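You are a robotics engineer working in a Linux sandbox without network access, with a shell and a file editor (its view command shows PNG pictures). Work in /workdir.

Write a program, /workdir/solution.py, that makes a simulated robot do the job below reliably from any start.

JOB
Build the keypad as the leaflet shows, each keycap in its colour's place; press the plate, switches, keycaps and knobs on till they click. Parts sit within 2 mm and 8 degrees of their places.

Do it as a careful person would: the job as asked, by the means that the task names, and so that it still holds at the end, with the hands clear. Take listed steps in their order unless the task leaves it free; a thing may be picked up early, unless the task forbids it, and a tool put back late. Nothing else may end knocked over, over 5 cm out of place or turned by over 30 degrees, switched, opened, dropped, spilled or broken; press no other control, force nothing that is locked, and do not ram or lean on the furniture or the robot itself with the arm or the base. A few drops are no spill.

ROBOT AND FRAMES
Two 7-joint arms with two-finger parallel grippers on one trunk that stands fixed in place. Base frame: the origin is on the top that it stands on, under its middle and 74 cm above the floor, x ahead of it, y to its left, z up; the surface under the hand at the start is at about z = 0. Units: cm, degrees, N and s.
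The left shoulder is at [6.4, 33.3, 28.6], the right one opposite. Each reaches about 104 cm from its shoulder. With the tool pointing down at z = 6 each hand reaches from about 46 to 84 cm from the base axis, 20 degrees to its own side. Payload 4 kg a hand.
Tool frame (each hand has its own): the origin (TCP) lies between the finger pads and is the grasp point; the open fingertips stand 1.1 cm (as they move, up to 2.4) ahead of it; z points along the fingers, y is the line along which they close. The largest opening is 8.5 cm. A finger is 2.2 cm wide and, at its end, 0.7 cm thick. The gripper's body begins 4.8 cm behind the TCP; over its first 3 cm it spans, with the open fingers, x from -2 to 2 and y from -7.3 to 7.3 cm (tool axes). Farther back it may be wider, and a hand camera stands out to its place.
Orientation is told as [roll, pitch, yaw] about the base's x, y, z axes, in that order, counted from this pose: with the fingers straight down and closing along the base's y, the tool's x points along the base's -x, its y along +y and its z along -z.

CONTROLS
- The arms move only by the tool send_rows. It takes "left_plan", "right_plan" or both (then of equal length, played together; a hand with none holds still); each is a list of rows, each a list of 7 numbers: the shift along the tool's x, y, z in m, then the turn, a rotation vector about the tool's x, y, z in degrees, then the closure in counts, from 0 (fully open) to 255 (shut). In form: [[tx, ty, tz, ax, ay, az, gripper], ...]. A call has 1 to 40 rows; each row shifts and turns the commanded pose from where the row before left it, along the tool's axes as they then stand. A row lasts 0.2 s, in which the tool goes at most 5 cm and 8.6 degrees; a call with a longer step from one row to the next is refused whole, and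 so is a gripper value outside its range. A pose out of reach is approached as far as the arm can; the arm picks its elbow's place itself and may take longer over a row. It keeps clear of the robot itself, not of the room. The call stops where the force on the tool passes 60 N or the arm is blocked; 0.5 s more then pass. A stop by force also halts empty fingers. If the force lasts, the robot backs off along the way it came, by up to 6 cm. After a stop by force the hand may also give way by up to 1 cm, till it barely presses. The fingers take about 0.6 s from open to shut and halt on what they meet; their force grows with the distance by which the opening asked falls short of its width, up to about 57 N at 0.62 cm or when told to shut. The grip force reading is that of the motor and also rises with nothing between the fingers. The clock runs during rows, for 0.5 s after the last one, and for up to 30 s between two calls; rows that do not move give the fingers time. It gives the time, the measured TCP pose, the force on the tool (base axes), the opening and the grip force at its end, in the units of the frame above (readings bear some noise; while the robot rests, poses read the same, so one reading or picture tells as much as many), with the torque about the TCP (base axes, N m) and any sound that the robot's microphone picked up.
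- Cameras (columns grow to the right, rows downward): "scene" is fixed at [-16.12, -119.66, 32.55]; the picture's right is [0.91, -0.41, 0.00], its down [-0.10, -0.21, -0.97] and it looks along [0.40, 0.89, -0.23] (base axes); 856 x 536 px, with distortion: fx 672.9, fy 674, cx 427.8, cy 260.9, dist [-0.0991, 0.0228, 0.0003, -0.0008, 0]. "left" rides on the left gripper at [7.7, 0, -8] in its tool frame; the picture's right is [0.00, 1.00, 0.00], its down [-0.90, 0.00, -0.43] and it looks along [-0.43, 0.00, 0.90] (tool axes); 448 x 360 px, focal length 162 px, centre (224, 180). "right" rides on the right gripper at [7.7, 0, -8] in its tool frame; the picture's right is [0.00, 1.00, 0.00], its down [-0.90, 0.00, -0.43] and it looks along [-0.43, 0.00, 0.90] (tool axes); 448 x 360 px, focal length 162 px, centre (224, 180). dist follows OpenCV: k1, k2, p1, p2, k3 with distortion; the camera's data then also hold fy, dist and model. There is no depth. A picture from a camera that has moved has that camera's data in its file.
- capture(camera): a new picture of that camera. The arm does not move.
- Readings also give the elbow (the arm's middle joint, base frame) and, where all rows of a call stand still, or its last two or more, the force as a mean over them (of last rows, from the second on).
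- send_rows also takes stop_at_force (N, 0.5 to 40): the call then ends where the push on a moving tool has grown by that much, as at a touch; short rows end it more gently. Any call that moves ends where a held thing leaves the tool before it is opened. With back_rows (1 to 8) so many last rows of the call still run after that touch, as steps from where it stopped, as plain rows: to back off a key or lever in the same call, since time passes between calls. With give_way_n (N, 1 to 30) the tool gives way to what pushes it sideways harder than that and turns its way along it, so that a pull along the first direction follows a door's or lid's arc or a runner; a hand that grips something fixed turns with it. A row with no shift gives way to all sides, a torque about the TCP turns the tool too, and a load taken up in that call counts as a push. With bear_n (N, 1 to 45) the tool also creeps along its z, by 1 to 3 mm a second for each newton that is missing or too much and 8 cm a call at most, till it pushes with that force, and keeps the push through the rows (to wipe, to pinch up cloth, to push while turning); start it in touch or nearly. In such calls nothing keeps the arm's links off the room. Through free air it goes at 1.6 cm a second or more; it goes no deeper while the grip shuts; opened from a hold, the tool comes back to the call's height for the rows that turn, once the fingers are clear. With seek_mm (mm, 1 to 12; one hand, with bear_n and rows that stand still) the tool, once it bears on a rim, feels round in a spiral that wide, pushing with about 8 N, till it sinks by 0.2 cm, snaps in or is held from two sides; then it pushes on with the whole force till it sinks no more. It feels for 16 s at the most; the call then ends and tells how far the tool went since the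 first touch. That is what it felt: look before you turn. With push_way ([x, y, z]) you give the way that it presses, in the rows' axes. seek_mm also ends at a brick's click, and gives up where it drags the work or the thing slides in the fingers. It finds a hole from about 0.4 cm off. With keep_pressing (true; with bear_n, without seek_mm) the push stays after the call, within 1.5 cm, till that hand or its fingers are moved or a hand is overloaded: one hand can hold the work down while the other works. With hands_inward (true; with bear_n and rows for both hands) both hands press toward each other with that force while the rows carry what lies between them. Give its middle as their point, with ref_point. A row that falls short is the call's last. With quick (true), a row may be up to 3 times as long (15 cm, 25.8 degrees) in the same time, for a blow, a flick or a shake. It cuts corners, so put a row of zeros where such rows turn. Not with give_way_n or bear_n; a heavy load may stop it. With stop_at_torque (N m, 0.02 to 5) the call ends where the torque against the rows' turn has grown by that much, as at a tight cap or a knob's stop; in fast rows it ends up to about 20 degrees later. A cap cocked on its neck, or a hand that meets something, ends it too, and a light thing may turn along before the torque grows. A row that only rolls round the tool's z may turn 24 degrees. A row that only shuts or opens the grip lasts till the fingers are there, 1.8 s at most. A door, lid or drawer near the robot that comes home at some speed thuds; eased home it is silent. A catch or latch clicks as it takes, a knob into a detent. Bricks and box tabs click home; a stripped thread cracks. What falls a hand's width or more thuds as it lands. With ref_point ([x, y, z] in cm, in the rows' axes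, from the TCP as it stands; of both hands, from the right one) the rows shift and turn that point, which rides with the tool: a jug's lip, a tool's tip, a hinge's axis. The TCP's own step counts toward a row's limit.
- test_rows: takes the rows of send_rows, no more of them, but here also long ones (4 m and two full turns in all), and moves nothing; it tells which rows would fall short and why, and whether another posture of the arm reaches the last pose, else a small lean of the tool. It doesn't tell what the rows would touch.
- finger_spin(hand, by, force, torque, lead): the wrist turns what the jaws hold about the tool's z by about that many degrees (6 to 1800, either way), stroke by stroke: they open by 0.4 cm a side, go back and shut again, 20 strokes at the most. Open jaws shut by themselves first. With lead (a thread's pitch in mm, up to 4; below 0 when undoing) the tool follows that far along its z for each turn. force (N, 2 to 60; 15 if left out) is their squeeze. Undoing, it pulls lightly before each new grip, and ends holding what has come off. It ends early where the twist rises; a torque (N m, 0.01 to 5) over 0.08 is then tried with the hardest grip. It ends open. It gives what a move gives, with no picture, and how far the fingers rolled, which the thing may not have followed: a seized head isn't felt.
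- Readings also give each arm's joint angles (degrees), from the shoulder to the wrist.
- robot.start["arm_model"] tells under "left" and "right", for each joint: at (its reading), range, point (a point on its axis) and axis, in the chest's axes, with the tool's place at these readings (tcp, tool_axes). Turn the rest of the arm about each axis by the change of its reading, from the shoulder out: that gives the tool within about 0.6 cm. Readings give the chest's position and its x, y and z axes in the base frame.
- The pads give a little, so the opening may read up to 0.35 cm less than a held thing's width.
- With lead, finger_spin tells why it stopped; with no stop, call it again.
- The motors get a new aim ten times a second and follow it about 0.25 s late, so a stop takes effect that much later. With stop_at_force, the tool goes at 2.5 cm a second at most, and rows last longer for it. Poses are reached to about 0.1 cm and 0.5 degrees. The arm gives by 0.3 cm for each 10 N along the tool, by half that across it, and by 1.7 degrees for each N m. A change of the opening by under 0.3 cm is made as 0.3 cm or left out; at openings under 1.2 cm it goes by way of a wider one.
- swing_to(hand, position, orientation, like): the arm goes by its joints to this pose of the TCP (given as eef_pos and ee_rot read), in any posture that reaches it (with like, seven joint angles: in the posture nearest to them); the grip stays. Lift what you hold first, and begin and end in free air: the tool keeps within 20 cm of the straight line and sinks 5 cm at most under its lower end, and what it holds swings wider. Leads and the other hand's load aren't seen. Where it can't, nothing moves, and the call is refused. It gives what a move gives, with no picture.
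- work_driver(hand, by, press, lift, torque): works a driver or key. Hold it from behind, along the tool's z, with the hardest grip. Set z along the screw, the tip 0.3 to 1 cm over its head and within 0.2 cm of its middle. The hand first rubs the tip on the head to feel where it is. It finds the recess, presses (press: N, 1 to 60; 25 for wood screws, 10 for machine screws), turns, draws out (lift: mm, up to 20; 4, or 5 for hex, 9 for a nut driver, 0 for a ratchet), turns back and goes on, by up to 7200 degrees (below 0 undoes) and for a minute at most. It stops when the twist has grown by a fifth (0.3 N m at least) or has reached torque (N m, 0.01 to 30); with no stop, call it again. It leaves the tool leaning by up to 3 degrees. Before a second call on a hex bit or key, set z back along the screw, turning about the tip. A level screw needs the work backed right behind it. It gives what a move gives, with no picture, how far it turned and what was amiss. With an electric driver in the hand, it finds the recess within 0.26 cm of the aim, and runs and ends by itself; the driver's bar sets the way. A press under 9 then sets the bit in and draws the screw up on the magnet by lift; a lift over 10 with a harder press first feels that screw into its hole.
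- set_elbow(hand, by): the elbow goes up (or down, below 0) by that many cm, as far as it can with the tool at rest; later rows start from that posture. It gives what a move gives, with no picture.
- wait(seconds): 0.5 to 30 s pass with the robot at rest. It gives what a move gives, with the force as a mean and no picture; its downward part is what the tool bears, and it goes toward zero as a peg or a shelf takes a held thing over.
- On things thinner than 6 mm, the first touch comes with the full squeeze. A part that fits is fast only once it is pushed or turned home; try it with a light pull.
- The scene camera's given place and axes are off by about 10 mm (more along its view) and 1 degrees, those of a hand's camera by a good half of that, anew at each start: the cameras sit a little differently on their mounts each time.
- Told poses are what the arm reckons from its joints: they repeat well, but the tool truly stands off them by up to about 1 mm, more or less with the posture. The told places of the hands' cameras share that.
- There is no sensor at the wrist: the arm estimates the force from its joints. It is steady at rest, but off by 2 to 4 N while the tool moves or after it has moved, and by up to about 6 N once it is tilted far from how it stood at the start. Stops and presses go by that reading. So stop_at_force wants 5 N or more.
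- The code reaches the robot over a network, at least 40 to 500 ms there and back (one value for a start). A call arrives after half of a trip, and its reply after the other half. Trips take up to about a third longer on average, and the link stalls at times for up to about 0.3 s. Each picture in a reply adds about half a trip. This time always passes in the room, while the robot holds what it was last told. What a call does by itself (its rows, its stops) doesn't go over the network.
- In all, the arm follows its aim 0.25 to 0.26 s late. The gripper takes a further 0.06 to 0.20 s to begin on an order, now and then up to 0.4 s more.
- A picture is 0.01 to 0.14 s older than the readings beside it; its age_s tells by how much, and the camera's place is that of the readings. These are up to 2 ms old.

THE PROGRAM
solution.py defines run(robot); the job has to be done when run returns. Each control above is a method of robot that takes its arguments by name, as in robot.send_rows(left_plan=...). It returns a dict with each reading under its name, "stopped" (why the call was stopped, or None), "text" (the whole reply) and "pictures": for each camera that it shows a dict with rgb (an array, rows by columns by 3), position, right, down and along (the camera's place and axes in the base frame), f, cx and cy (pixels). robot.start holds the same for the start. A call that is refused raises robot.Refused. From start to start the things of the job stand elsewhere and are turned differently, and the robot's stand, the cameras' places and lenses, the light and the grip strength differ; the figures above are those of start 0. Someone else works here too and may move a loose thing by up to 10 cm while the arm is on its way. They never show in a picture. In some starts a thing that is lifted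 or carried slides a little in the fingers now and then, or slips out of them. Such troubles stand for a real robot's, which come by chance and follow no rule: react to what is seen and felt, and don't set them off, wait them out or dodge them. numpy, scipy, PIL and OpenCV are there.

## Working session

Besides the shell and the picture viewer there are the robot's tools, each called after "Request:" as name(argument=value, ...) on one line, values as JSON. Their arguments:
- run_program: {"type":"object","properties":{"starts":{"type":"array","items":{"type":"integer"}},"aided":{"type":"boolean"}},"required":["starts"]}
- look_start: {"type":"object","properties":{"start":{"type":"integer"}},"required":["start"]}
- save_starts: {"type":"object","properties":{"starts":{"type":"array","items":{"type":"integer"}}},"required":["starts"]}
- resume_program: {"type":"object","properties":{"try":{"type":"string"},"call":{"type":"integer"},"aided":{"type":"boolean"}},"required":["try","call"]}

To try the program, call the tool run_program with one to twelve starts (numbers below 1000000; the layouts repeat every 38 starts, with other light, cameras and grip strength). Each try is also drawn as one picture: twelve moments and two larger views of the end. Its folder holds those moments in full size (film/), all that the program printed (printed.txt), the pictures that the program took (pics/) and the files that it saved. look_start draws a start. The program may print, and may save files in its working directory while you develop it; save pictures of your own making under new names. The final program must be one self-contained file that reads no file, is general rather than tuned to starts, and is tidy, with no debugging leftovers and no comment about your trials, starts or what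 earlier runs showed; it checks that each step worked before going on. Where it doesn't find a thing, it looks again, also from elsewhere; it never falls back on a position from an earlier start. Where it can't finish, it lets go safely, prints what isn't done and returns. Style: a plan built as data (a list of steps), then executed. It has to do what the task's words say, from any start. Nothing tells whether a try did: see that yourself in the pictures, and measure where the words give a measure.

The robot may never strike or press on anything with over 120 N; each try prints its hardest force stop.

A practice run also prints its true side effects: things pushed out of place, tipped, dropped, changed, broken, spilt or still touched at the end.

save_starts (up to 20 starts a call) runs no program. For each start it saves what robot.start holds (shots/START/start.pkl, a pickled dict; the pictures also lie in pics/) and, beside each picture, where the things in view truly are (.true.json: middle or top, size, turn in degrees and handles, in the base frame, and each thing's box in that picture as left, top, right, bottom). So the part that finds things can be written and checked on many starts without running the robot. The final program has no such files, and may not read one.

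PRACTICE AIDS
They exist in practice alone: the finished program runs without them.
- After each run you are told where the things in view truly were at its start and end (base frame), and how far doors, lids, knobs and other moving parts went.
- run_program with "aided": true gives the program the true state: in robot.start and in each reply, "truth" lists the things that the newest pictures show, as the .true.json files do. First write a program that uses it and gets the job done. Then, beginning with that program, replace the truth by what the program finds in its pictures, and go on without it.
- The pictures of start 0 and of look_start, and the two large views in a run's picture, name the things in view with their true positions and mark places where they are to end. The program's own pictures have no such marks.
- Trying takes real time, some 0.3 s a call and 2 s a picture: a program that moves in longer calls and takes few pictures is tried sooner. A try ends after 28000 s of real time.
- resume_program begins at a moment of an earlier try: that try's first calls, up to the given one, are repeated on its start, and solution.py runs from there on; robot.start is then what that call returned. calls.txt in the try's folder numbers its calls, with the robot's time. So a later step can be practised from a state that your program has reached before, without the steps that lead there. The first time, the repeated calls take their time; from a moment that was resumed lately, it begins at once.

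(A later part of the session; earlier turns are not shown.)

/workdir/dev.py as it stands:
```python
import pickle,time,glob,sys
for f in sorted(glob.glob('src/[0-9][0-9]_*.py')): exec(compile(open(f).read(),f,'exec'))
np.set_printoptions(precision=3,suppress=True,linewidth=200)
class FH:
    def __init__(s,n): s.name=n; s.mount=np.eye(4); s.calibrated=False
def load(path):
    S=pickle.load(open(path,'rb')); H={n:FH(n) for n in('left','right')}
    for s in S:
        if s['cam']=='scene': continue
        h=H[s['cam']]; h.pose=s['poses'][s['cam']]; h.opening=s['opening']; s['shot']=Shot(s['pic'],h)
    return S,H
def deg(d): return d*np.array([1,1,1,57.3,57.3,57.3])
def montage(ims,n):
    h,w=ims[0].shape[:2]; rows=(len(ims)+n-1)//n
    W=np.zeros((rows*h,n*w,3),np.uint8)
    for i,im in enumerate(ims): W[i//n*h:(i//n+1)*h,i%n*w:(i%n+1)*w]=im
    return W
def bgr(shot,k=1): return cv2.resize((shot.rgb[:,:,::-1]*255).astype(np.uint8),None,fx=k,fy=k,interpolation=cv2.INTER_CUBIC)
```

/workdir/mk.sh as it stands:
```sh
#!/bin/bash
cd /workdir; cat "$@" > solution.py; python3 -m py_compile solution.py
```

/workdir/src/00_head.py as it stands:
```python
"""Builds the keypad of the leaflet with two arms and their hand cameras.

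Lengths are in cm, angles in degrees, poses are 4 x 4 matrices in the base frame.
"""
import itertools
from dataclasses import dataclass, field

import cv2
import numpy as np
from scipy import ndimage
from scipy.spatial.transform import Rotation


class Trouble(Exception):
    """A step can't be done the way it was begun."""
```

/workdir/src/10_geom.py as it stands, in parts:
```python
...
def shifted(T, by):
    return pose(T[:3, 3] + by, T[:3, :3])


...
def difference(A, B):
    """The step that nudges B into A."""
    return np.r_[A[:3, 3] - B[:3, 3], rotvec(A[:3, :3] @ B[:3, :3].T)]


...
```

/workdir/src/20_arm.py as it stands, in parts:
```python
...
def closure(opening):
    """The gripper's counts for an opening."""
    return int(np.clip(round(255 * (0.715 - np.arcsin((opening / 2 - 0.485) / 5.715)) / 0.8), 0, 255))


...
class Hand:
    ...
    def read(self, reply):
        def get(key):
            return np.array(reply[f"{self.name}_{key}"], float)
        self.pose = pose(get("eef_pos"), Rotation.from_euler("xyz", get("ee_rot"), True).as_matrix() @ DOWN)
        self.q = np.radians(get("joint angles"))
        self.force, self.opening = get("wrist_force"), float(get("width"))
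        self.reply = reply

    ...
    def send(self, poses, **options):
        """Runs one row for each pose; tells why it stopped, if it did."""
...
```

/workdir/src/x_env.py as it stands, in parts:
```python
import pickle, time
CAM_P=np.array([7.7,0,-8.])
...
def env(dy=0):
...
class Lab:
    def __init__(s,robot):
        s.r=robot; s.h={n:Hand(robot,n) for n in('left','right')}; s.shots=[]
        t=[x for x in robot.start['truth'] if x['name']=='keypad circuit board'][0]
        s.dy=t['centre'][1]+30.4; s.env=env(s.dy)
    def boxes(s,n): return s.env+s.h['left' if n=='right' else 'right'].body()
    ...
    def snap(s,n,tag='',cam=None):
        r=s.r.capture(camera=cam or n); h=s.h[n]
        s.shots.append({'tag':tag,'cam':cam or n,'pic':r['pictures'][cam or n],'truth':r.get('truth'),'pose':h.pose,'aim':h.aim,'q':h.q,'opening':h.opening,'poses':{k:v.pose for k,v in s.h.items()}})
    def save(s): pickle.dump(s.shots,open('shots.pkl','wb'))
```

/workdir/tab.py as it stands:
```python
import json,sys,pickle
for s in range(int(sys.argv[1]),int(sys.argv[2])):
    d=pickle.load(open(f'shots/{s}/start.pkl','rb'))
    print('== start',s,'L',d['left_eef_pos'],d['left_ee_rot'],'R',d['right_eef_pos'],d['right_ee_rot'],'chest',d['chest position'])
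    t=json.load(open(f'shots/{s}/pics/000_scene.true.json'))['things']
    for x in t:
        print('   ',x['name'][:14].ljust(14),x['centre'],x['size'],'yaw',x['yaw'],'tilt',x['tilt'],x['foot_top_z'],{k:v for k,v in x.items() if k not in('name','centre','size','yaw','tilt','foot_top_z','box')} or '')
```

View /workdir/start0/pics/000_scene.png

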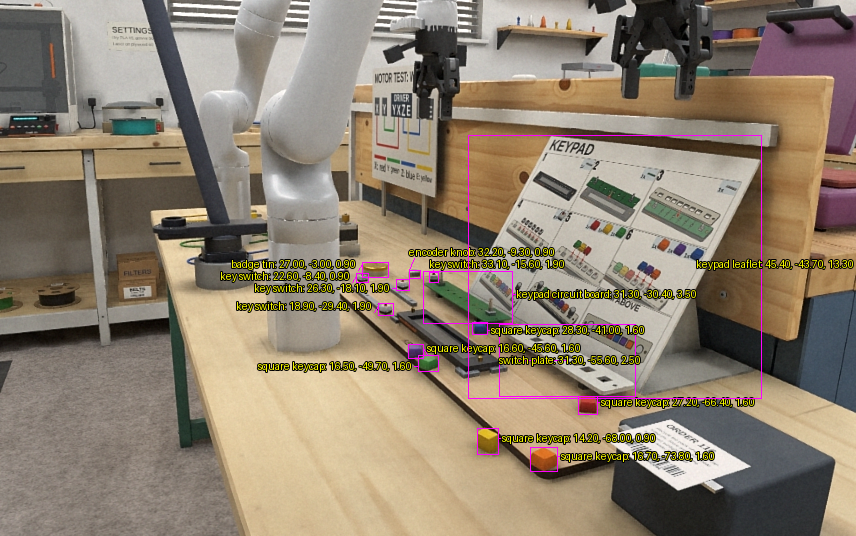

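```bash
cd /workdir && python3 tab.py 0 2 && cat crops.py && python3 - <<'E'
import pickle
s=pickle.load(open('shots/0/start.pkl','rb'))
print(s.keys())
import json,glob
print(glob.glob('shots/0/*')+glob.glob('shots/0/pics/*'))
j=json.load(open(glob.glob('shots/0/pics/*right*.true.json')[0]))
print(json.dumps(j)[:2500])
E
```

```text
== start 0 L [37.18, -5.8, 29.62] [0.0, 0.0, 0.0] R [44.58, -53.34, 33.94] [0.0, -0.1, 0.0] chest [-0.0, -0.0, 28.57]
    keypad circuit [31.3, -30.4, 3.5] [21.4, 4.4, 2.6] yaw -90.0 tilt 0 [2.2, 4.8] 
    switch plate   [31.3, -55.6, 2.5] [21.6, 4.6, 0.5] yaw -90.0 tilt 0 [2.2, 2.7] 
    key switch     [22.6, -8.4, 0.9] [1.6, 1.6, 1.8] yaw 20.0 tilt 0 [0.0, 1.8] 
    key switch     [18.9, -29.4, 1.9] [1.6, 1.6, 1.8] yaw -61.0 tilt 0 [1.0, 2.8] 
    key switch     [33.1, -15.6, 1.9] [1.6, 1.6, 1.8] yaw 161.0 tilt 0 [1.0, 2.8] 
    key switch     [26.3, -18.1, 1.9] [1.6, 1.6, 1.8] yaw -70.0 tilt 0 [1.0, 2.8] 
    square keycap  [16.5, -49.7, 1.6] [1.8, 1.8, 1.1] yaw -68.0 tilt 0 [1.0, 2.1] 
    square keycap  [14.2, -68.0, 0.9] [1.8, 1.8, 1.1] yaw 16.0 tilt 93 [0.0, 1.8] 
    square keycap  [27.2, -66.4, 1.6] [1.8, 1.8, 1.1] yaw -36.0 tilt 0 [1.0, 2.1] 
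    square keycap  [28.3, -41.0, 1.6] [1.8, 1.8, 1.1] yaw 159.0 tilt 0 [1.0, 2.1] 
    square keycap  [16.6, -45.6, 1.6] [1.8, 1.8, 1.1] yaw 161.0 tilt 0 [1.0, 2.1] 
    square keycap  [16.7, -73.8, 1.6] [1.8, 1.8, 1.1] yaw 13.0 tilt 0 [1.0, 2.1] 
    encoder knob   [32.2, -9.3, 0.9] [2.0, 2.0, 1.7] yaw 77.0 tilt 0 [0.0, 1.7] 
    encoder knob   [23.9, -76.8, 1.0] [2.0, 2.0, 1.7] yaw -179.0 tilt 90 [-0.4, 2.4] 
    keypad leaflet [45.4, -43.7, 13.3] [42.0, 19.3, 26.5] yaw -90.0 tilt 0 [0.0, 26.5] 
    badge tin      [27.0, -3.0, 0.9] [4.7, 4.7, 1.7] yaw -100.0 tilt 0 [0.0, 1.7] 
== start 1 L [37.5, -3.0, 26.86] [0.0, 0.0, 0.0] R [6.23, -67.74, 34.42] [0.0, 0.0, 0.0] chest [-0.0, 0.0, 28.6]
    keypad circuit [31.3, -30.4, 3.5] [21.4, 4.4, 2.6] yaw -90.0 tilt 0 [2.2, 4.8] 
    switch plate   [31.3, -55.6, 2.5] [21.6, 4.6, 0.5] yaw -90.0 tilt 0 [2.2, 2.7] 
    key switch     [26.6, -40.0, 1.9] [1.6, 1.6, 1.8] yaw 83.0 tilt 0 [1.0, 2.8] 
    key switch     [14.3, -35.8, 0.7] [1.6, 1.6, 1.8] yaw -132.0 tilt 107 [-0.3, 1.7] 
    key switch     [12.0, -48.8, 0.8] [1.6, 1.6, 1.8] yaw -80.0 tilt 31 [-0.3, 2.0] 
    key switch     [29.7, -8.9, 0.7] [1.6, 1.6, 1.8] yaw 177.0 tilt 107 [-0.3, 1.7] 
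    key switch     [16.6, -33.9, 1.9] [1.6, 1.6, 1.8] yaw 6.0 tilt 0 [1.0, 2.8] 
    key switch     [16.4, -9.7, 0.9] [1.6, 1.6, 1.8] yaw -60.0 tilt 0 [0.0, 1.8] 
    square keycap  [27.8, -48.6, 1.6] [1.8, 1.8, 1.1] yaw -93.0 tilt 0 [1.0, 2.1] 
    square keycap  [23.1, -76.9, 0.6] [1.8, 1.8, 1.1] yaw -92.0 tilt 0 [0.0, 1.1] 
    square keycap  [28.7, -70.0, 1.6] [1.8, 1.8, 1.1] yaw 139.0 tilt 0 [1.0, 2.1] 
    square keycap  [35.1, -78.3, 0.6] [1.8, 1.8, 1.1] yaw -117.0 tilt 0 [0.0, 1.1] 
    square keycap  [13.5, -57.0, 0.6] [1.8, 1.8, 1.1] yaw -119.0 tilt 180 [0.0, 1.1] 
    square keycap  [29.7, -76.8, 0.6] [1.8, 1.8, 1.1] yaw -80.0 tilt 0 [0.0, 1.1] 
    encoder knob   [33.1, -9.9, 1.0] [2.0, 2.0, 1.7] yaw -1.0 tilt 90 [-0.2, 2.2] 
    encoder knob   [21.0, -73.5, 1.9] [2.0, 2.0, 1.7] yaw -176.0 tilt 0 [1.0, 2.7] 
import pickle,sys,numpy as np,cv2
def proj(pic,P):
    d=np.array(P)-pic['position']; z=d@pic['along']
    return np.array([pic['cx']+pic['f']*(d@pic['right'])/z,pic['cy']+pic['f']*(d@pic['down'])/z]),z
def montage(ims,n):
    h,w=ims[0].shape[:2]; rows=(len(ims)+n-1)//n
    W=np.zeros((rows*h,n*w,3),np.uint8)
    for i,im in enumerate(ims): W[i//n*h:(i//n+1)*h,i%n*w:(i%n+1)*w]=im
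    return W
def crop(pic,P,half=1.6,S=300):
    # virtual camera looking straight at P
    d=np.array(P)-pic['position']; D=np.linalg.norm(d); a=d/D
    r=np.cross(a,[0,0,1.]) if abs(a[2])<.97 else np.cross(a,-pic['down']) 
    r/=np.linalg.norm(r); dn=np.cross(a,r)
    K=np.array([[pic['f'],0,pic['cx']-.5],[0,pic['f'],pic['cy']-.5],[0,0,1]]); Rc=np.array([pic['right'],pic['down'],pic['along']])
    fv=S/2/half*D; Kv=np.array([[fv,0,S/2],[0,fv,S/2],[0,0,1]])
    H=K@Rc@np.array([r,dn,a]).T@np.linalg.inv(Kv)
    return cv2.warpPerspective(pic['rgb'],H,(S,S),flags=cv2.INTER_CUBIC|cv2.WARP_INVERSE_MAP)[:,:,::-1].copy()
dict_keys(['stopped', 'text', 't', 'left_eef_pos', 'left_ee_rot', 'left_wrist_force', 'left_ft_torque', 'left_width', 'left_grip_force', 'left_joint angles', 'left_elbow', 'right_eef_pos', 'right_ee_rot', 'right_wrist_force', 'right_ft_torque', 'right_width', 'right_grip_force', 'right_joint angles', 'right_elbow', 'chest position', 'chest axes', 'pictures', 'arm_model'])
['shots/0/start.pkl', 'shots/0/pics', 'shots/0/pics/000_scene.png', 'shots/0/pics/000_left.json', 'shots/0/pics/000_left.png', 'shots/0/pics/000_scene.json', 'shots/0/pics/000_scene.true.json', 'shots/0/pics/000_right.true.json', 'shots/0/pics/000_right.png', 'shots/0/pics/000_left.true.json', 'shots/0/pics/000_right.json']
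{"time_s": 0.0, "things": [{"name": "keypad circuit board", "centre": [31.3, -30.4, 3.5], "size": [21.4, 4.4, 2.6], "yaw": -90.0, "tilt": 0, "foot_top_z": [2.2, 4.8], "box": [282, 61, 390, 87]}, {"name": "switch plate", "centre": [31.3, -55.6, 2.5], "size": [21.6, 4.6, 0.5], "yaw": -90.0, "tilt": 0, "foot_top_z": [2.2, 2.7], "box": [159, 60, 267, 87]}, {"name": "key switch", "centre": [22.6, -8.4, 0.9], "size": [1.6, 1.6, 1.8], "yaw": 20.0, "tilt": 0, "foot_top_z": [0.0, 1.8]}, {"name": "key switch", "centre": [18.9, -29.4, 1.9], "size": [1.6, 1.6, 1.8], "yaw": -61.0, "tilt": 0, "foot_top_z": [1.0, 2.8]}, {"name": "key switch", "centre": [33.1, -15.6, 1.9], "size": [1.6, 1.6, 1.8], "yaw": 161.0, "tilt": 0, "foot_top_z": [1.0, 2.8], "box": [393, 79, 406, 90]}, {"name": "key switch", "centre": [26.3, -18.1, 1.9], "size": [1.6, 1.6, 1.8], "yaw": -70.0, "tilt": 0, "foot_top_z": [1.0, 2.8], "box": [396, 39, 409, 51]}, {"name": "square keycap", "centre": [16.5, -49.7, 1.6], "size": [1.8, 1.8, 1.1], "yaw": -68.0, "tilt": 0, "foot_top_z": [1.0, 2.1]}, {"name": "square keycap", "centre": [14.2, -68.0, 0.9], "size": [1.8, 1.8, 1.1], "yaw": 16.0, "tilt": 93, "foot_top_z": [0.0, 1.8]}, {"name": "square keycap", "centre": [27.2, -66.4, 1.6], "size": [1.8, 1.8, 1.1], "yaw": -36.0, "tilt": 0, "foot_top_z": [1.0, 2.1], "box": [153, 43, 166, 59]}, {"name": "square keycap", "centre": [28.3, -41.0, 1.6], "size": [1.8, 1.8, 1.1], "yaw": 159.0, "tilt": 0, "foot_top_z": [1.0, 2.1], "box": [278, 51, 291, 64]}, {"name": "square keycap", "centre": [16.6, -45.6, 1.6], "size": [1.8, 1.8, 1.1], "yaw": 161.0, "tilt": 0, "foot_top_z": [1.0, 2.1]}, {"name": "square keycap", "centre": [16.7, -73.8, 1.6], "size": [1.8, 1.8, 1.1], "yaw": 13.0, "tilt": 0, "foot_top_z": [1.0, 2.1]}, {"name": "encoder knob",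 "centre": [32.2, -9.3, 0.9], "size": [2.0, 2.0, 1.7], "yaw": 77.0, "tilt": 0, "foot_top_z": [0.0, 1.7], "box": [417, 74, 435, 86]}, {"name": "encoder knob", "centre": [23.9, -76.8, 1.0], "size": [2.0, 2.0, 1.7], "yaw": -179.0, "tilt": 90, "foot_top_z": [-0.4, 2.4], "box": [96, 23, 112, 38]}, {"name": "keypad leaflet", "centre": [45.4, -43.7, 13.3], "size": [42.0, 19.3, 26.5], "yaw": -90.0, "tilt": 0, "foot_top_z": [0.0, 26.5], "box": [133, 98, 448, 229]}, {"name": "badge tin", "centre": [27.0, -3.0, 0.9], "size": [4.7, 4.7, 1.7], "yaw": -100.0, "tilt": 0, "foot_top_z": [0.0, 1.7]}]}
```

```bash
cd /workdir && cat > tmp/a.py <<'E'
from dev import *
S,H=load('runs/006_start0/shots.pkl')
for i,s in enumerate(S): print(i,s['tag'],s['cam'],np.round(s['pose'][:3,3],1),end=' | ')
ims=[bgr(S[i]['shot'],1.5) for i in (2,4,5,20)]
cv2.imwrite('tmp/m.png',montage(ims,2))
E
PYTHONPATH=. python3 tmp/a.py
```

```text
Traceback (most recent call last):
  File "/workdir/tmp/a.py", line 1, in <module>
    from dev import *
  File "/workdir/dev.py", line 2, in <module>
    for f in sorted(glob.glob('src/[0-9][0-9]_*.py')): exec(compile(open(f).read(),f,'exec'))
                                                       ~~~~^^^^^^^^^^^^^^^^^^^^^^^^^^^^^^^^^^
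  File "src/00_head.py", line 8, in <module>
    import cv2
ModuleNotFoundError: No module named 'cv2'
```

View /workdir/tmp/m.png

```text
The path /workdir/tmp/m.png does not exist. Please provide a valid path.
```

```bash
cd /workdir && echo $PYTHONPATH; cat > py <<'E'
#!/bin/bash
cd /workdir; PYTHONPATH=/workdir:$PYTHONPATH python3 "$@"
E
chmod +x py; ./py tmp/a.py
```

```text
0 survey right [ 28.3 -76.   13.7] | 1 survey right [ 17.  -76.   12.9] | 2 survey right [ 28.3 -63.   13.6] | 3 survey right [ 17.  -62.9  12.8] | 4 survey right [ 28.3 -50.   13.6] | 5 survey right [ 17.  -50.   12.8] | 6 survey right [ 28.3 -37.   13.6] | 7 survey right [ 28.3 -24.   13.6] | 8 survey right [ 17.1 -24.   12.8] | 9 cal right [ 31.3 -26.1   9.9] | 10 cal right [ 31.3 -36.    9.9] | 11 cal right [ 29.7 -28.5   9.2] | 12 cal right [ 29.7 -31.6   9.1] | 13 cal right [ 31.2 -31.8   8.5] | 14 cal right [ 31.2 -30.3   8.6] | 15 cal right [ 31.3 -50.8   9. ] | 16 cal right [ 31.2 -59.3   9. ] | 17 cal right [ 35.4 -55.    8.9] | 18 cal right [ 19.4 -43.1   8.7] | 19 cal right [ 21.7 -46.3   6.8] | 20 cal right [ 18.5 -37.1   6.9] | 21 cal right [ 28.2 -60.1   7.4] | 22 cal right [ 27.3 -53.    7. ] | 23 cal right [ 24.  -49.9   5.9] | 24 fingers right [ 24.  -62.1   8.6] | 25 fingers right [ 24.  -62.1   8.6] | 26 fingers right [ 24.  -62.1   8.6] | 27 fingers right [ 24.  -62.1   8.6] | 28 fingers right [ 24.  -62.1   8.6] | 29 fingers right [ 24.  -62.1   8.6] | 30 fingers right [ 24.  -62.1   8.6] | 31 survey left [34.9 -5.  13.4] | 32 survey left [24.  -5.  11.8] | 33 survey left [22.  -5.  12.4] | 34 survey left [ 34.8 -18.   13.3] | 35 survey left [ 24.  -18.   11.7] | 36 survey left [ 22.  -17.9  12.4] | 37 survey left [ 34.8 -31.   13.4] | 38 survey left [ 24.  -31.   11.8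] | 39 survey left [ 22.1 -31.   12.4] | 40 cal left [ 31.4 -26.    9.9] | 41 cal left [ 35.6 -29.9   9. ] | 42 cal left [ 27.7 -29.9  11. ] | 43 cal left [ 33.  -31.6   8.6] | 44 cal left [ 34.1 -27.9   7.5] | 45 fingers left [24.1 -7.9  8.5] | 46 fingers left [24.1 -7.9  8.5] | 47 fingers left [24.1 -7.9  8.5] | 48 other right [ 30.  -34.7  36.1] | 49 other right [ 30.  -34.7  36.1] | 50 other right [ 30.  -34.7  36.1] | 
```

View /workdir/tmp/m.png

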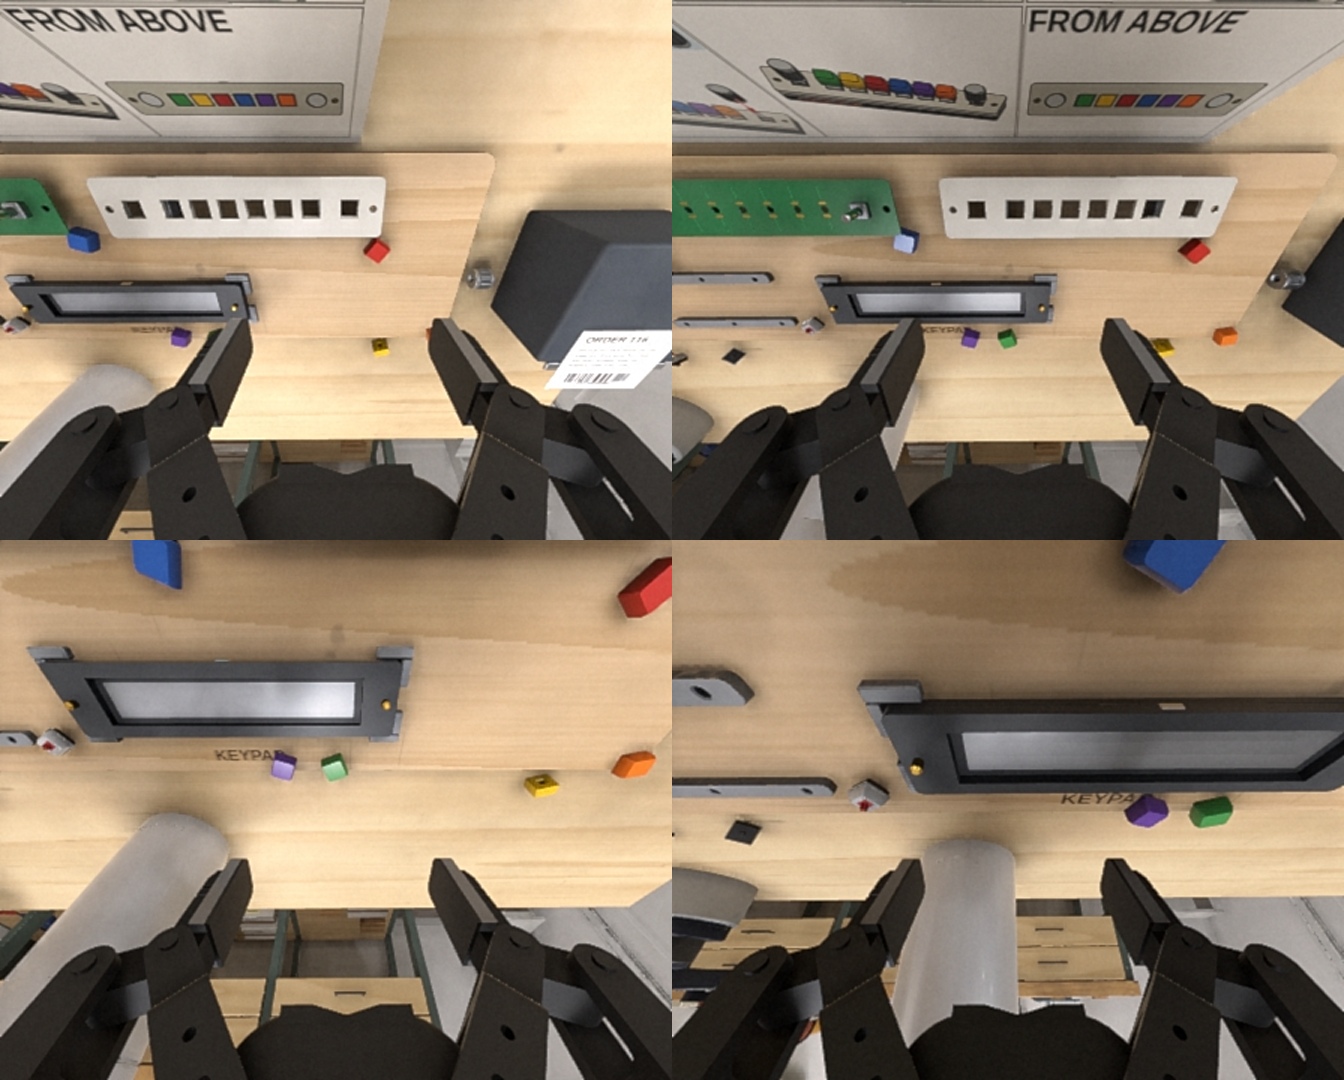

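Request:
run_program(starts=[0], aided=true)

```text
start 0: the program ran to its end; ended at 108 s after 52 calls; force stops 0; side effects: none; picture: runs/007_start0/film.png
truly, at the start (base frame, cm): keypad circuit board middle [31.3, -30.4, 3.5], turned -90.0 degrees; switch plate middle [31.3, -55.6, 2.5], turned -90.0 degrees; key switch middle [22.6, -8.4, 0.9], turned 20.0 degrees; key switch middle [18.9, -29.4, 1.9], turned -61.0 degrees; key switch middle [33.1, -15.6, 1.9], turned 161.0 degrees; key switch middle [26.3, -18.1, 1.9], turned -70.0 degrees; square keycap middle [16.5, -49.7, 1.6], turned -68.0 degrees; square keycap middle [14.2, -68.0, 0.9], turned 16.0 degrees; square keycap middle [27.2, -66.4, 1.6], turned -36.0 degrees; square keycap middle [28.3, -41.0, 1.6], turned 159.0 degrees; square keycap middle [16.6, -45.6, 1.6], turned 161.0 degrees; square keycap middle [16.7, -73.8, 1.6], turned 13.0 degrees; encoder knob middle [32.2, -9.3, 0.9], turned 77.0 degrees; encoder knob middle [23.9, -76.8, 1.0], turned -179.0 degrees; keypad leaflet middle [45.4, -43.7, 13.3], turned -90.0 degrees; badge tin middle [27.0, -3.0, 0.9], turned -100.0 degrees
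truly, at the end (base frame, cm): keypad circuit board middle [21.7, -43.0, 3.5], turned -90.0 degrees; switch plate middle [21.7, -43.2, 3.3], turned -90.0 degrees; key switch middle [22.6, -8.4, 0.9], turned 20.0 degrees; key switch middle [18.9, -29.4, 1.9], turned -61.0 degrees; key switch middle [33.1, -15.6, 1.9], turned 161.0 degrees; key switch middle [26.3, -18.1, 1.9], turned -70.0 degrees; square keycap middle [16.5, -49.7, 1.6], turned -68.0 degrees; square keycap middle [14.2, -68.0, 0.9], turned 16.0 degrees; square keycap middle [27.2, -66.4, 1.6], turned -36.0 degrees; square keycap middle [28.3, -41.0, 1.6], turned 159.0 degrees; square keycap middle [16.6, -45.6, 1.6], turned 161.0 degrees; square keycap middle [16.7, -73.8, 1.6], turned 13.0 degrees; encoder knob middle [32.2, -9.3, 0.9], turned 77.0 degrees; keypad case middle [21.7, -43.0, 1.9], turned -90.0 degrees; keypad kit board middle [25.5, -43.0, 1.1], turned -90.0 degrees; badge tin middle [27.0, -3.0, 0.9], turned -100.0 degrees
he force on the tool changed by as much as was asked; the commanded pose now lies on the row's line, as far along as the tool got
swing t 50.7 tip [ 24.99 -66.05  14.93] F [ 0.7 -1.2  0.3] w 8.51 g 0.0 | 
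[ 1.   0.   1.7  0.1 -1.2 -0.1  1.4] [-0.01 -0.05 -0.04  0.1  -0.2   0.1 ]
hold t 51.5 tip [ 24.99 -66.05  14.93] F [ 0.7 -1.2  0.3] w 8.51 g 0.1 | right joints allow a turn about the tool's z of: [220.0, -280.0]
[-0.01 -0.05 -0.04  0.1  -0.2   0.1 ]
left t 56.7 [ 31.3 -25.2   8.2] err [-0.08 -0.03  0.02  0.1  -0.1  -0.19] dq [ 10.   1.  21.   1. -19.   2.  12.]
grip t 60.3 tip [ 31.28 -25.4    2.04] F [ 1.4 -2.3  1.3] w 4.4 g 55.0 | left joints allow a turn about the tool's z of: [180.0, -230.0]
lift t 61.8 tip [ 31.25 -25.36   5.03] F [ 0.2 -2.7 -1.8] w 4.4 g 55.3 | left joints allow a turn about the tool's z of: [180.0, -230.0]
[([31.3, -30.4, 6.5], -90.0, 1)]
over t 65.0 tip [ 21.67 -37.91   4.91] F [-2.1 -1.8  0.2] w 4.4 g 55.5 | left joints allow a turn about the tool's z of: [160.0, -200.0]
[([21.7, -42.9, 6.5], -90.0, 1)]
[([21.7, -42.9, 4.5], -90.0, 1)]
down t 71.9 tip [ 21.68 -37.99   2.23] F [-1.9 -1.2  5. ] w 4.4 g 55.3 | left joints allow a turn about the tool's z of: [160.0, -200.0]
[([21.7, -43.0, 3.7], -90.0, 1)]
open t 73.7 tip [ 21.68 -37.96   2.37] F [-1.5 -2.3  0.5] w 5.33 g 0.1 | left joints allow a turn about the tool's z of: [160.0, -200.0]
[([21.7, -43.0, 3.5], -90.0, 0)]
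left t 78.7 [ 25. -10.  18.] err [-0.02  0.   -0.02 -0.2  -0.1  -0.2 ] dq [ 15.   1.  23.   1. -13.   1.  12.]
right t 88.3 [ 31.3 -61.8   8.1] err [ 0.05 -0.    0.01 -0.1   0.   -0.1 ] dq [-29.   8. -44.  -1.  38.   6. -36.]
grip t 91.8 tip [ 31.26 -61.54   2.3 ] F [ 0.4  0.6 -0.1] w 4.59 g 55.3 | right joints allow a turn about the tool's z of: [360.0, -100.0]
[([31.3, -55.7, 6.2], -90.0, 0)]
over t 96.7 tip [ 21.71 -49.     5.99] F [ 1.1 -0.4  0.9] w 4.59 g 55.0 | right joints allow a turn about the tool's z of: [360.0, -140.0]
[([21.7, -43.1, 6.2], -90.0, 0)]
down t 105.5 tip [ 21.69 -49.11   3.08] F [-0.6 -1.2  1.1] w 4.59 g 55.3 | right joints allow a turn about the tool's z of: [360.0, -120.0] / stopped in row 40 (right hand): the force on the tool changed by as much as was asked; the commanded pose now lies on the row's line, as far along as the tool got
[([21.7, -43.2, 3.3], -90.0, 0)]
open t 106.7 tip [ 21.69 -49.14   3.28] F [-0.4 -1.2  0.8] w 5.59 g 0.2 | right joints allow a turn about the tool's z of: [360.0, -120.0]
[([21.7, -43.2, 3.3], -90.0, 0)]
```

```bash
cd /workdir && head -c 3500 runs/007_start0/printed.txt; cat runs/007_start0/calls.txt | tail -22; cat > tmp/a.py <<'E'
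from dev import *
S,H=load('runs/007_start0/shots.pkl')
ims=[bgr(S[i]['shot'],1.5) for i in (1,4,9,10)]
cv2.imwrite('tmp/m.png',montage(ims,2))
E
./py tmp/a.py
```

```text
right t 9.8 [ 25. -66.  16.] err [ 0.    0.01  0.   -0.1   0.3  -0.3 ] dq [ -8.   1. -11.  -0.   6.   0.  -6.]
above t 13.5 tip [ 22.89 -62.     1.54] F [ 0.8 -1.  -0.5] w 0.0 g 40.5 | right joints allow a turn about the tool's z of: [360.0, -100.0]
touch t 17.5 tip [ 22.9  -62.01   0.97] F [ 0.3 -0.9  0.6] w 0.0 g 40.9 | right joints allow a turn about the tool's z of: [360.0, -100.0] / stopped in row 17 (right hand): the force on the tool changed by as much as was asked; the commanded pose now lies on the row's line, as far along as the tool got
above t 20.6 tip [ 23.06 -61.93   1.48] F [-0.4 -0.7  0.5] w 1.89 g 0.1 | right joints allow a turn about the tool's z of: [360.0, -90.0]
touch t 24.2 tip [ 23.04 -61.97   1.02] F [ 1.3 -0.8  0.8] w 1.89 g 0.1 | right joints allow a turn about the tool's z of: [360.0, -90.0] / stopped in row 15 (right hand): the force on the tool changed by as much as was asked; the commanded pose now lies on the row's line, as far along as the tool got
above t 27.5 tip [ 22.96 -62.     1.46] F [ 1.2 -0.4 -0.6] w 4.22 g 0.1 | right joints allow a turn about the tool's z of: [360.0, -100.0]
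touch t 31.2 tip [ 22.95 -62.     1.03] F [-0.5 -0.6  0.7] w 4.22 g 0.0 | right joints allow a turn about the tool's z of: [360.0, -100.0] / stopped in row 14 (right hand): the force on the tool changed by as much as was asked; the commanded pose now lies on the row's line, as far along as the tool got
above t 34.6 tip [ 23.03 -62.03   1.49] F [ 3.  -0.6  1.2] w 8.51 g 0.1 | right joints allow a turn about the tool's z of: [360.0, -100.0]
touch t 38.0 tip [ 23.03 -62.01   1.06] F [-0.6 -0.3  0.9] w 8.51 g 0.1 | right joints allow a turn about the tool's z of: [360.0, -100.0] / stopped in row 13 (right hand): the force on the tool changed by as much as was asked; the commanded pose now lies on the row's line, as far along as the tool got
swing t 50.7 tip [ 24.99 -66.05  14.93] F [ 0.7 -1.2  0.3] w 8.51 g 0.0 | 
[ 1.   0.   1.7  0.1 -1.2 -0.1  1.4] [-0.01 -0.05 -0.04  0.1  -0.2   0.1 ]
hold t 51.5 tip [ 24.99 -66.05  14.93] F [ 0.7 -1.2  0.3] w 8.51 g 0.1 | right joints allow a turn about the tool's z of: [220.0, -280.0]
[-0.01 -0.05 -0.04  0.1  -0.2   0.1 ]
left t 56.7 [ 31.3 -25.2   8.2] err [-0.08 -0.03  0.02  0.1  -0.1  -0.19] dq [ 10.   1.  21.   1. -19.   2.  12.]
grip t 60.3 tip [ 31.28 -25.4    2.04] F [ 1.4 -2.3  1.3] w 4.4 g 55.0 | left joints allow a turn about the tool's z of: [180.0, -230.0]
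lift t 61.8 tip [ 31.25 -25.36   5.03] F [ 0.2 -2.7 -1.8] w 4.4 g 55.3 | left joints allow a turn about the tool's z of: [180.0, -230.0]
[([31.3, -30.4, 6.5], -90.0, 1)]
over t 65.0 tip [ 21.67 -37.91   4.91] F [-2.1 -1.8  0.2] w 4.4 g 55.5 | left joints allow a turn about the tool's z of: [160.0, -200.0]
[([21.7, -42.9, 6.5], -90.0, 1)]
[([21.7, -42.9, 4.5], -90.0, 1)]
down t 71.9 tip [ 21.68 -37.99   2.23] F [-1.9 -1.2  5. ] w 4.4 g 55.3 | left joints allow a turn about the tool's z of: [160.0, -200.0]
[([21.7, -43.0, 3.7], -90.0, 1)]
open t 73.7 tip [ 21.68 -37.96   2.37] F [-1.5 -2.3  0.5] w 5.33 g 0.1 | left joints allow a turn about the tool's z of: [160.0, -200.0]
[([21.7, -43.0, 3.5], -90.0, 0)]
left t 78.7 [ 25. -10.  18.] err [-0.02  0.   -0.02 -0.2  -0.1  -0.2 ] dq [ 15.   1.  23.   1. -13.   1.  12.]
right t 88.3 [ 31.3 -61.8   8.1] err [ 0.05 -0.    0.01 -0.1   0.   -0.1 ] dq [-29.   8. -44.  -1.  38.   6. -36.]
grip t 91.8 tip [ 31.26 -61.54   2.3 ] F [ 0.4  0.6 -0.1] w 4.59 g 55.3 | right joints allow a turn abo31 66.5 s send_rows
32 66.6 s capture
33 71.9 s send_rows
34 72.2 s capture
35 73.7 s send_rows
36 75.2 s send_rows
37 75.3 s capture
38 78.7 s send_rows
39 79.9 s send_rows
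40 88.3 s send_rows
41 89.9 s send_rows
42 90.0 s capture
43 91.8 s send_rows
44 93.4 s send_rows
45 93.6 s capture
46 96.7 s send_rows
47 96.8 s capture
48 105.5 s send_rows
49 105.6 s capture
50 106.7 s send_rows
51 108.2 s send_rows
52 108.3 s capture
```

View /workdir/tmp/m.png

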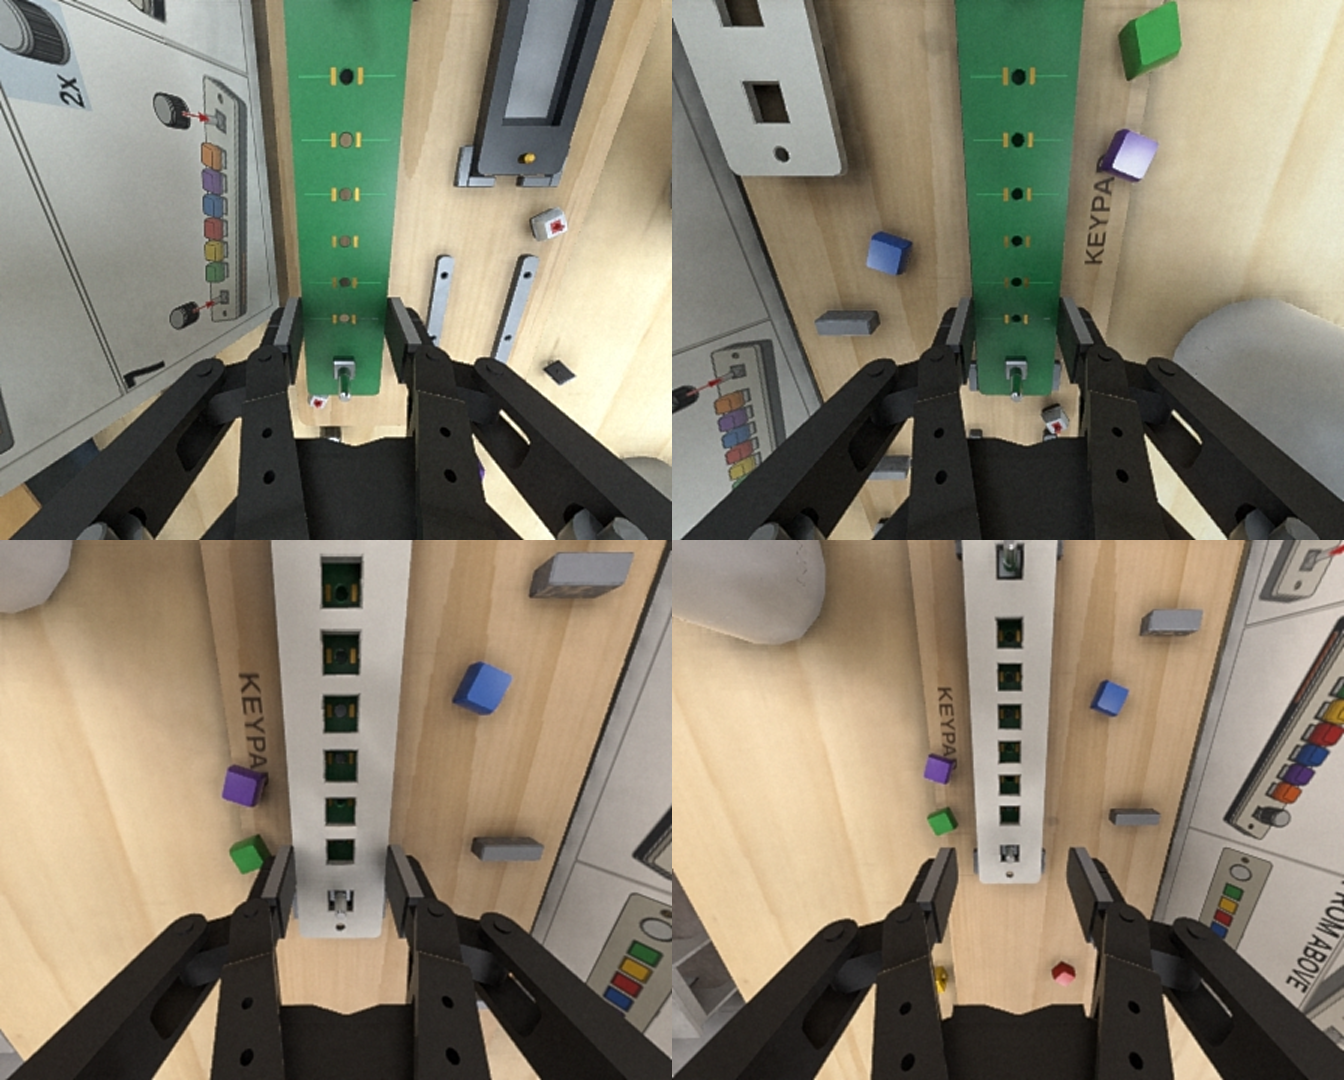

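```bash
cd /workdir
python3 - <<'E'
import re
s=open('/workdir/src/x_env.py').read()
s=s.replace("""        s.r=robot; s.h=""","""        print('keys',[k for k in robot.start if not k.startswith(('left','right'))])
        if 'arm_model' not in robot.start:
            o=pickle.load(open('/workdir/shots/0/start.pkl','rb')); robot.start['arm_model']=o['arm_model']; robot.start['chest position']=o['chest position']
        s.r=robot; s.h=""")
s=s.replace("""        t=[x for x in robot.start['truth'] if x['name']=='keypad circuit board'][0]
        s.dy=t['centre'][1]+30.4; s.env=env(s.dy)""","""        s.dy=0; s.env=env(s.dy)""")
s=s.replace("if not l.startswith(('left_','right_','chest','t:'))","if not l.startswith(('left_','right_','chest','t:')) and 'joints allow' not in l")
open('/workdir/src/x_env.py','w').write(s)
E
cat > src/x5.py <<'E'
def run(robot):
    L=Lab(robot); l,r=L.h['left'],L.h['right']; r.counts=closure(4.2)
    P0=r.pose
    for ax in range(3):
        out=[]
        for k in [1]*5+[-1]*10+[1]*5:
            r.send([shifted(r.aim,np.eye(3)[ax]*0.03*k)]); out.append(np.r_[r.aim[ax,3]-P0[ax,3],difference(r.pose,P0)[:3]])
        print(ax); print(np.round(np.array(out).T,2))
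    print(r.reply['t'])
    L.save()
E
./mk.sh src/00_head.py src/10_geom.py src/20_arm.py src/x_env.py src/x5.py; sed -i 's/^import pickle, time/import pickle, time\nnp.set_printoptions(precision=3,suppress=True,linewidth=200)/' src/x_env.py; ./mk.sh src/00_head.py src/10_geom.py src/20_arm.py src/x_env.py src/x5.py
```

```text
(no output)
```

Request:
resume_program(try="007_start0", call=46, aided=true)

```text
start 0: the program ran to its end; ended at 147 s after 60 calls; force stops 0; side effects: pad plate is still touched; picture: runs/008_start0/film.png
truly, at the start (base frame, cm): keypad circuit board middle [31.3, -30.4, 3.5], turned -90.0 degrees; switch plate middle [31.3, -55.6, 2.5], turned -90.0 degrees; key switch middle [22.6, -8.4, 0.9], turned 20.0 degrees; key switch middle [18.9, -29.4, 1.9], turned -61.0 degrees; key switch middle [33.1, -15.6, 1.9], turned 161.0 degrees; key switch middle [26.3, -18.1, 1.9], turned -70.0 degrees; square keycap middle [16.5, -49.7, 1.6], turned -68.0 degrees; square keycap middle [14.2, -68.0, 0.9], turned 16.0 degrees; square keycap middle [27.2, -66.4, 1.6], turned -36.0 degrees; square keycap middle [28.3, -41.0, 1.6], turned 159.0 degrees; square keycap middle [16.6, -45.6, 1.6], turned 161.0 degrees; square keycap middle [16.7, -73.8, 1.6], turned 13.0 degrees; encoder knob middle [32.2, -9.3, 0.9], turned 77.0 degrees; encoder knob middle [23.9, -76.8, 1.0], turned -179.0 degrees; keypad leaflet middle [45.4, -43.7, 13.3], turned -90.0 degrees; badge tin middle [27.0, -3.0, 0.9], turned -100.0 degrees
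truly, at the end (base frame, cm): keypad circuit board middle [21.7, -43.0, 3.5], turned -90.0 degrees; switch plate middle [21.7, -43.1, 6.2], turned -90.0 degrees; key switch middle [22.6, -8.4, 0.9], turned 20.0 degrees; key switch middle [18.9, -29.4, 1.9], turned -61.0 degrees; key switch middle [33.1, -15.6, 1.9], turned 161.0 degrees; key switch middle [26.3, -18.1, 1.9], turned -70.0 degrees; square keycap middle [16.5, -49.7, 1.6], turned -68.0 degrees; square keycap middle [14.2, -68.0, 0.9], turned 16.0 degrees; square keycap middle [27.2, -66.4, 1.6], turned -36.0 degrees; square keycap middle [28.3, -41.0, 1.6], turned 159.0 degrees; square keycap middle [16.6, -45.6, 1.6], turned 161.0 degrees; square keycap middle [16.7, -73.8, 1.6], turned 13.0 degrees; encoder knob middle [32.2, -9.3, 0.9], turned 77.0 degrees; keypad case middle [21.7, -43.0, 1.9], turned -90.0 degrees; keypad kit board middle [25.5, -43.0, 1.1], turned -90.0 degrees; badge tin middle [27.0, -3.0, 0.9], turned -100.0 degrees
keys ['stopped', 'text', 't', 'chest position', 'chest axes', 'truth', 'pictures', 'arm_model']
0
[[ 0.03  0.06  0.09  0.12  0.15  0.12  0.09  0.06  0.03  0.   -0.03 -0.06 -0.09 -0.12 -0.15 -0.12 -0.09 -0.06 -0.03  0.  ]
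 [ 0.02  0.02  0.08  0.07  0.12  0.13  0.13  0.13  0.03  0.03  0.03 -0.08 -0.07 -0.07 -0.1  -0.1  -0.1  -0.1   0.07  0.06]
 [-0.01 -0.01 -0.04 -0.04  0.01  0.01  0.01  0.01 -0.01 -0.01 -0.01  0.05  0.04  0.04 -0.05 -0.05 -0.04 -0.04 -0.01  0.  ]
 [-0.01 -0.01 -0.02 -0.02 -0.05 -0.05 -0.05 -0.05  0.01  0.01  0.01 -0.03 -0.03 -0.03 -0.04 -0.03 -0.03 -0.03 -0.03 -0.04]]
1
[[ 0.03  0.06  0.09  0.12  0.15  0.12  0.09  0.06  0.03  0.   -0.03 -0.06 -0.09 -0.12 -0.15 -0.12 -0.09 -0.06 -0.03  0.  ]
 [ 0.06  0.06 -0.03  0.02  0.02  0.02  0.02  0.02 -0.02 -0.02 -0.02 -0.02  0.02  0.02 -0.05  0.01  0.    0.    0.04  0.04]
 [ 0.    0.    0.12  0.08  0.08  0.08  0.08  0.08  0.    0.01  0.01  0.01 -0.09 -0.09 -0.18 -0.09 -0.14 -0.14 -0.05 -0.06]
 [-0.03 -0.03  0.01  0.03  0.03  0.03  0.03  0.03  0.01  0.02  0.02  0.02  0.02  0.03  0.   -0.03 -0.04 -0.03 -0.04 -0.05]]
2
[[ 0.03  0.06  0.09  0.12  0.15  0.12  0.09  0.06  0.03  0.   -0.03 -0.06 -0.09 -0.12 -0.15 -0.12 -0.09 -0.06 -0.03  0.  ]
 [ 0.07  0.07  0.07  0.04  0.05  0.05  0.05  0.04  0.03  0.03  0.03 -0.05 -0.04 -0.04 -0.04 -0.04 -0.04 -0.04 -0.04 -0.05]
 [-0.07 -0.05 -0.06 -0.07 -0.05 -0.05 -0.05 -0.03 -0.06 -0.05 -0.05  0.01 -0.02 -0.01 -0.01 -0.01 -0.01 -0.01 -0.01 -0.03]
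 [ 0.05  0.03  0.03  0.15  0.14  0.14  0.14  0.    0.01  0.01  0.01 -0.09 -0.07 -0.07 -0.07 -0.07 -0.07 -0.07 -0.07  0.02]]
147.1
```

```bash
cd /workdir && cat > src/x5.py <<'E'
def run(robot):
    L=Lab(robot); l,r=L.h['left'],L.h['right']; r.counts=closure(4.2)
    P0=r.pose; L.snap('right'); C0=np.array(L.shots[-1]['pic']['position']); print(C0,L.shots[-1]['pic']['right'])
    for ax in range(2):
        out=[]
        for k in [1]*5+[-1]*10:
            r.send([shifted(r.aim,np.eye(3)[ax]*0.03*k)]); L.snap('right'); out.append(np.r_[r.aim[ax,3]-P0[ax,3],difference(r.pose,P0)[:3],L.shots[-1]['pic']['position']-C0])
        print(ax); print(np.round(np.array(out).T,2))
    print(r.reply['t'])
    L.save()
E
./mk.sh src/00_head.py src/10_geom.py src/20_arm.py src/x_env.py src/x5.py
```

```text
(no output)
```

Request:
resume_program(try="007_start0", call=46, aided=true)

```text
start 0: the program ran to its end; ended at 128 s after 61 calls; force stops 0; side effects: pad plate is still touched; picture: runs/009_start0/film.png
truly, at the start (base frame, cm): keypad circuit board middle [31.3, -30.4, 3.5], turned -90.0 degrees; switch plate middle [31.3, -55.6, 2.5], turned -90.0 degrees; key switch middle [22.6, -8.4, 0.9], turned 20.0 degrees; key switch middle [18.9, -29.4, 1.9], turned -61.0 degrees; key switch middle [33.1, -15.6, 1.9], turned 161.0 degrees; key switch middle [26.3, -18.1, 1.9], turned -70.0 degrees; square keycap middle [16.5, -49.7, 1.6], turned -68.0 degrees; square keycap middle [14.2, -68.0, 0.9], turned 16.0 degrees; square keycap middle [27.2, -66.4, 1.6], turned -36.0 degrees; square keycap middle [28.3, -41.0, 1.6], turned 159.0 degrees; square keycap middle [16.6, -45.6, 1.6], turned 161.0 degrees; square keycap middle [16.7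, -73.8, 1.6], turned 13.0 degrees; encoder knob middle [32.2, -9.3, 0.9], turned 77.0 degrees; encoder knob middle [23.9, -76.8, 1.0], turned -179.0 degrees; keypad leaflet middle [45.4, -43.7, 13.3], turned -90.0 degrees; badge tin middle [27.0, -3.0, 0.9], turned -100.0 degrees
truly, at the end (base frame, cm): keypad circuit board middle [21.7, -43.0, 3.5], turned -90.0 degrees; switch plate middle [21.5, -43.2, 6.1], turned -90.0 degrees; key switch middle [22.6, -8.4, 0.9], turned 20.0 degrees; key switch middle [18.9, -29.4, 1.9], turned -61.0 degrees; key switch middle [33.1, -15.6, 1.9], turned 161.0 degrees; key switch middle [12.5, -9.3, 0.7], turned -163.0 degrees; key switch middle [26.3, -18.1, 1.9], turned -70.0 degrees; key switch middle [13.1, -16.8, 0.7], turned 43.0 degrees; square keycap middle [16.5, -49.7, 1.6], turned -68.0 degrees; square keycap middle [14.2, -68.0, 0.9], turned 16.0 degrees; square keycap middle [27.2, -66.4, 1.6], turned -36.0 degrees; square keycap middle [28.3, -41.0, 1.6], turned 159.0 degrees; square keycap middle [16.6, -45.6, 1.6], turned 161.0 degrees; square keycap middle [16.7, -73.8, 1.6], turned 13.0 degrees; encoder knob middle [32.2, -9.3, 0.9], turned 77.0 degrees; keypad case middle [21.7, -43.0, 1.9], turned -90.0 degrees
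keys ['stopped', 'text', 't', 'chest position', 'chest axes', 'truth', 'pictures', 'arm_model']
[ 21.68 -42.26  16.85] [ 1.    -0.002  0.002]
0
[[ 0.03  0.06  0.09  0.12  0.15  0.12  0.09  0.06  0.03  0.   -0.03 -0.06 -0.09 -0.12 -0.15]
 [ 0.02  0.02  0.07  0.07  0.12  0.13  0.13  0.13  0.03  0.04  0.04 -0.06 -0.05 -0.11 -0.1 ]
 [-0.01 -0.01 -0.06 -0.06  0.07  0.06  0.06  0.06  0.    0.    0.    0.06  0.05 -0.06 -0.05]
 [-0.01 -0.01 -0.02 -0.02 -0.05 -0.05 -0.05 -0.05 -0.01 -0.01 -0.01  0.    0.   -0.02 -0.01]
 [ 0.01  0.01  0.08  0.08  0.14  0.15  0.15  0.15  0.03  0.03  0.03 -0.08 -0.06 -0.09 -0.09]
 [-0.01 -0.01 -0.06 -0.06  0.03  0.03  0.03  0.03  0.    0.    0.    0.06  0.06 -0.03 -0.03]
 [-0.01 -0.01 -0.02 -0.02 -0.04 -0.04 -0.04 -0.04  0.02  0.02  0.02 -0.01 -0.01 -0.01  0.  ]]
1
[[ 0.03  0.06  0.09  0.12  0.15  0.12  0.09  0.06  0.03  0.   -0.03 -0.06 -0.09 -0.12 -0.15]
 [-0.1  -0.16 -0.16 -0.16 -0.1  -0.1  -0.16 -0.15 -0.15 -0.16 -0.13 -0.13 -0.17 -0.17 -0.17]
 [-0.05  0.05  0.05  0.05  0.16  0.16  0.05  0.05  0.06  0.06 -0.02 -0.02 -0.12 -0.12 -0.11]
 [-0.01 -0.04 -0.05 -0.04  0.06  0.01 -0.02 -0.02 -0.02 -0.02 -0.04 -0.03 -0.03 -0.02 -0.02]
 [-0.09 -0.17 -0.17 -0.17 -0.11 -0.11 -0.17 -0.17 -0.17 -0.17 -0.14 -0.14 -0.16 -0.17 -0.16]
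 [-0.03  0.08  0.09  0.09  0.17  0.16  0.06  0.06  0.06  0.06 -0.01 -0.02 -0.12 -0.11 -0.11]
 [ 0.   -0.02 -0.03 -0.03 -0.01 -0.01 -0.01 -0.01 -0.01 -0.01 -0.02 -0.02 -0.03 -0.02 -0.02]]
127.9
```

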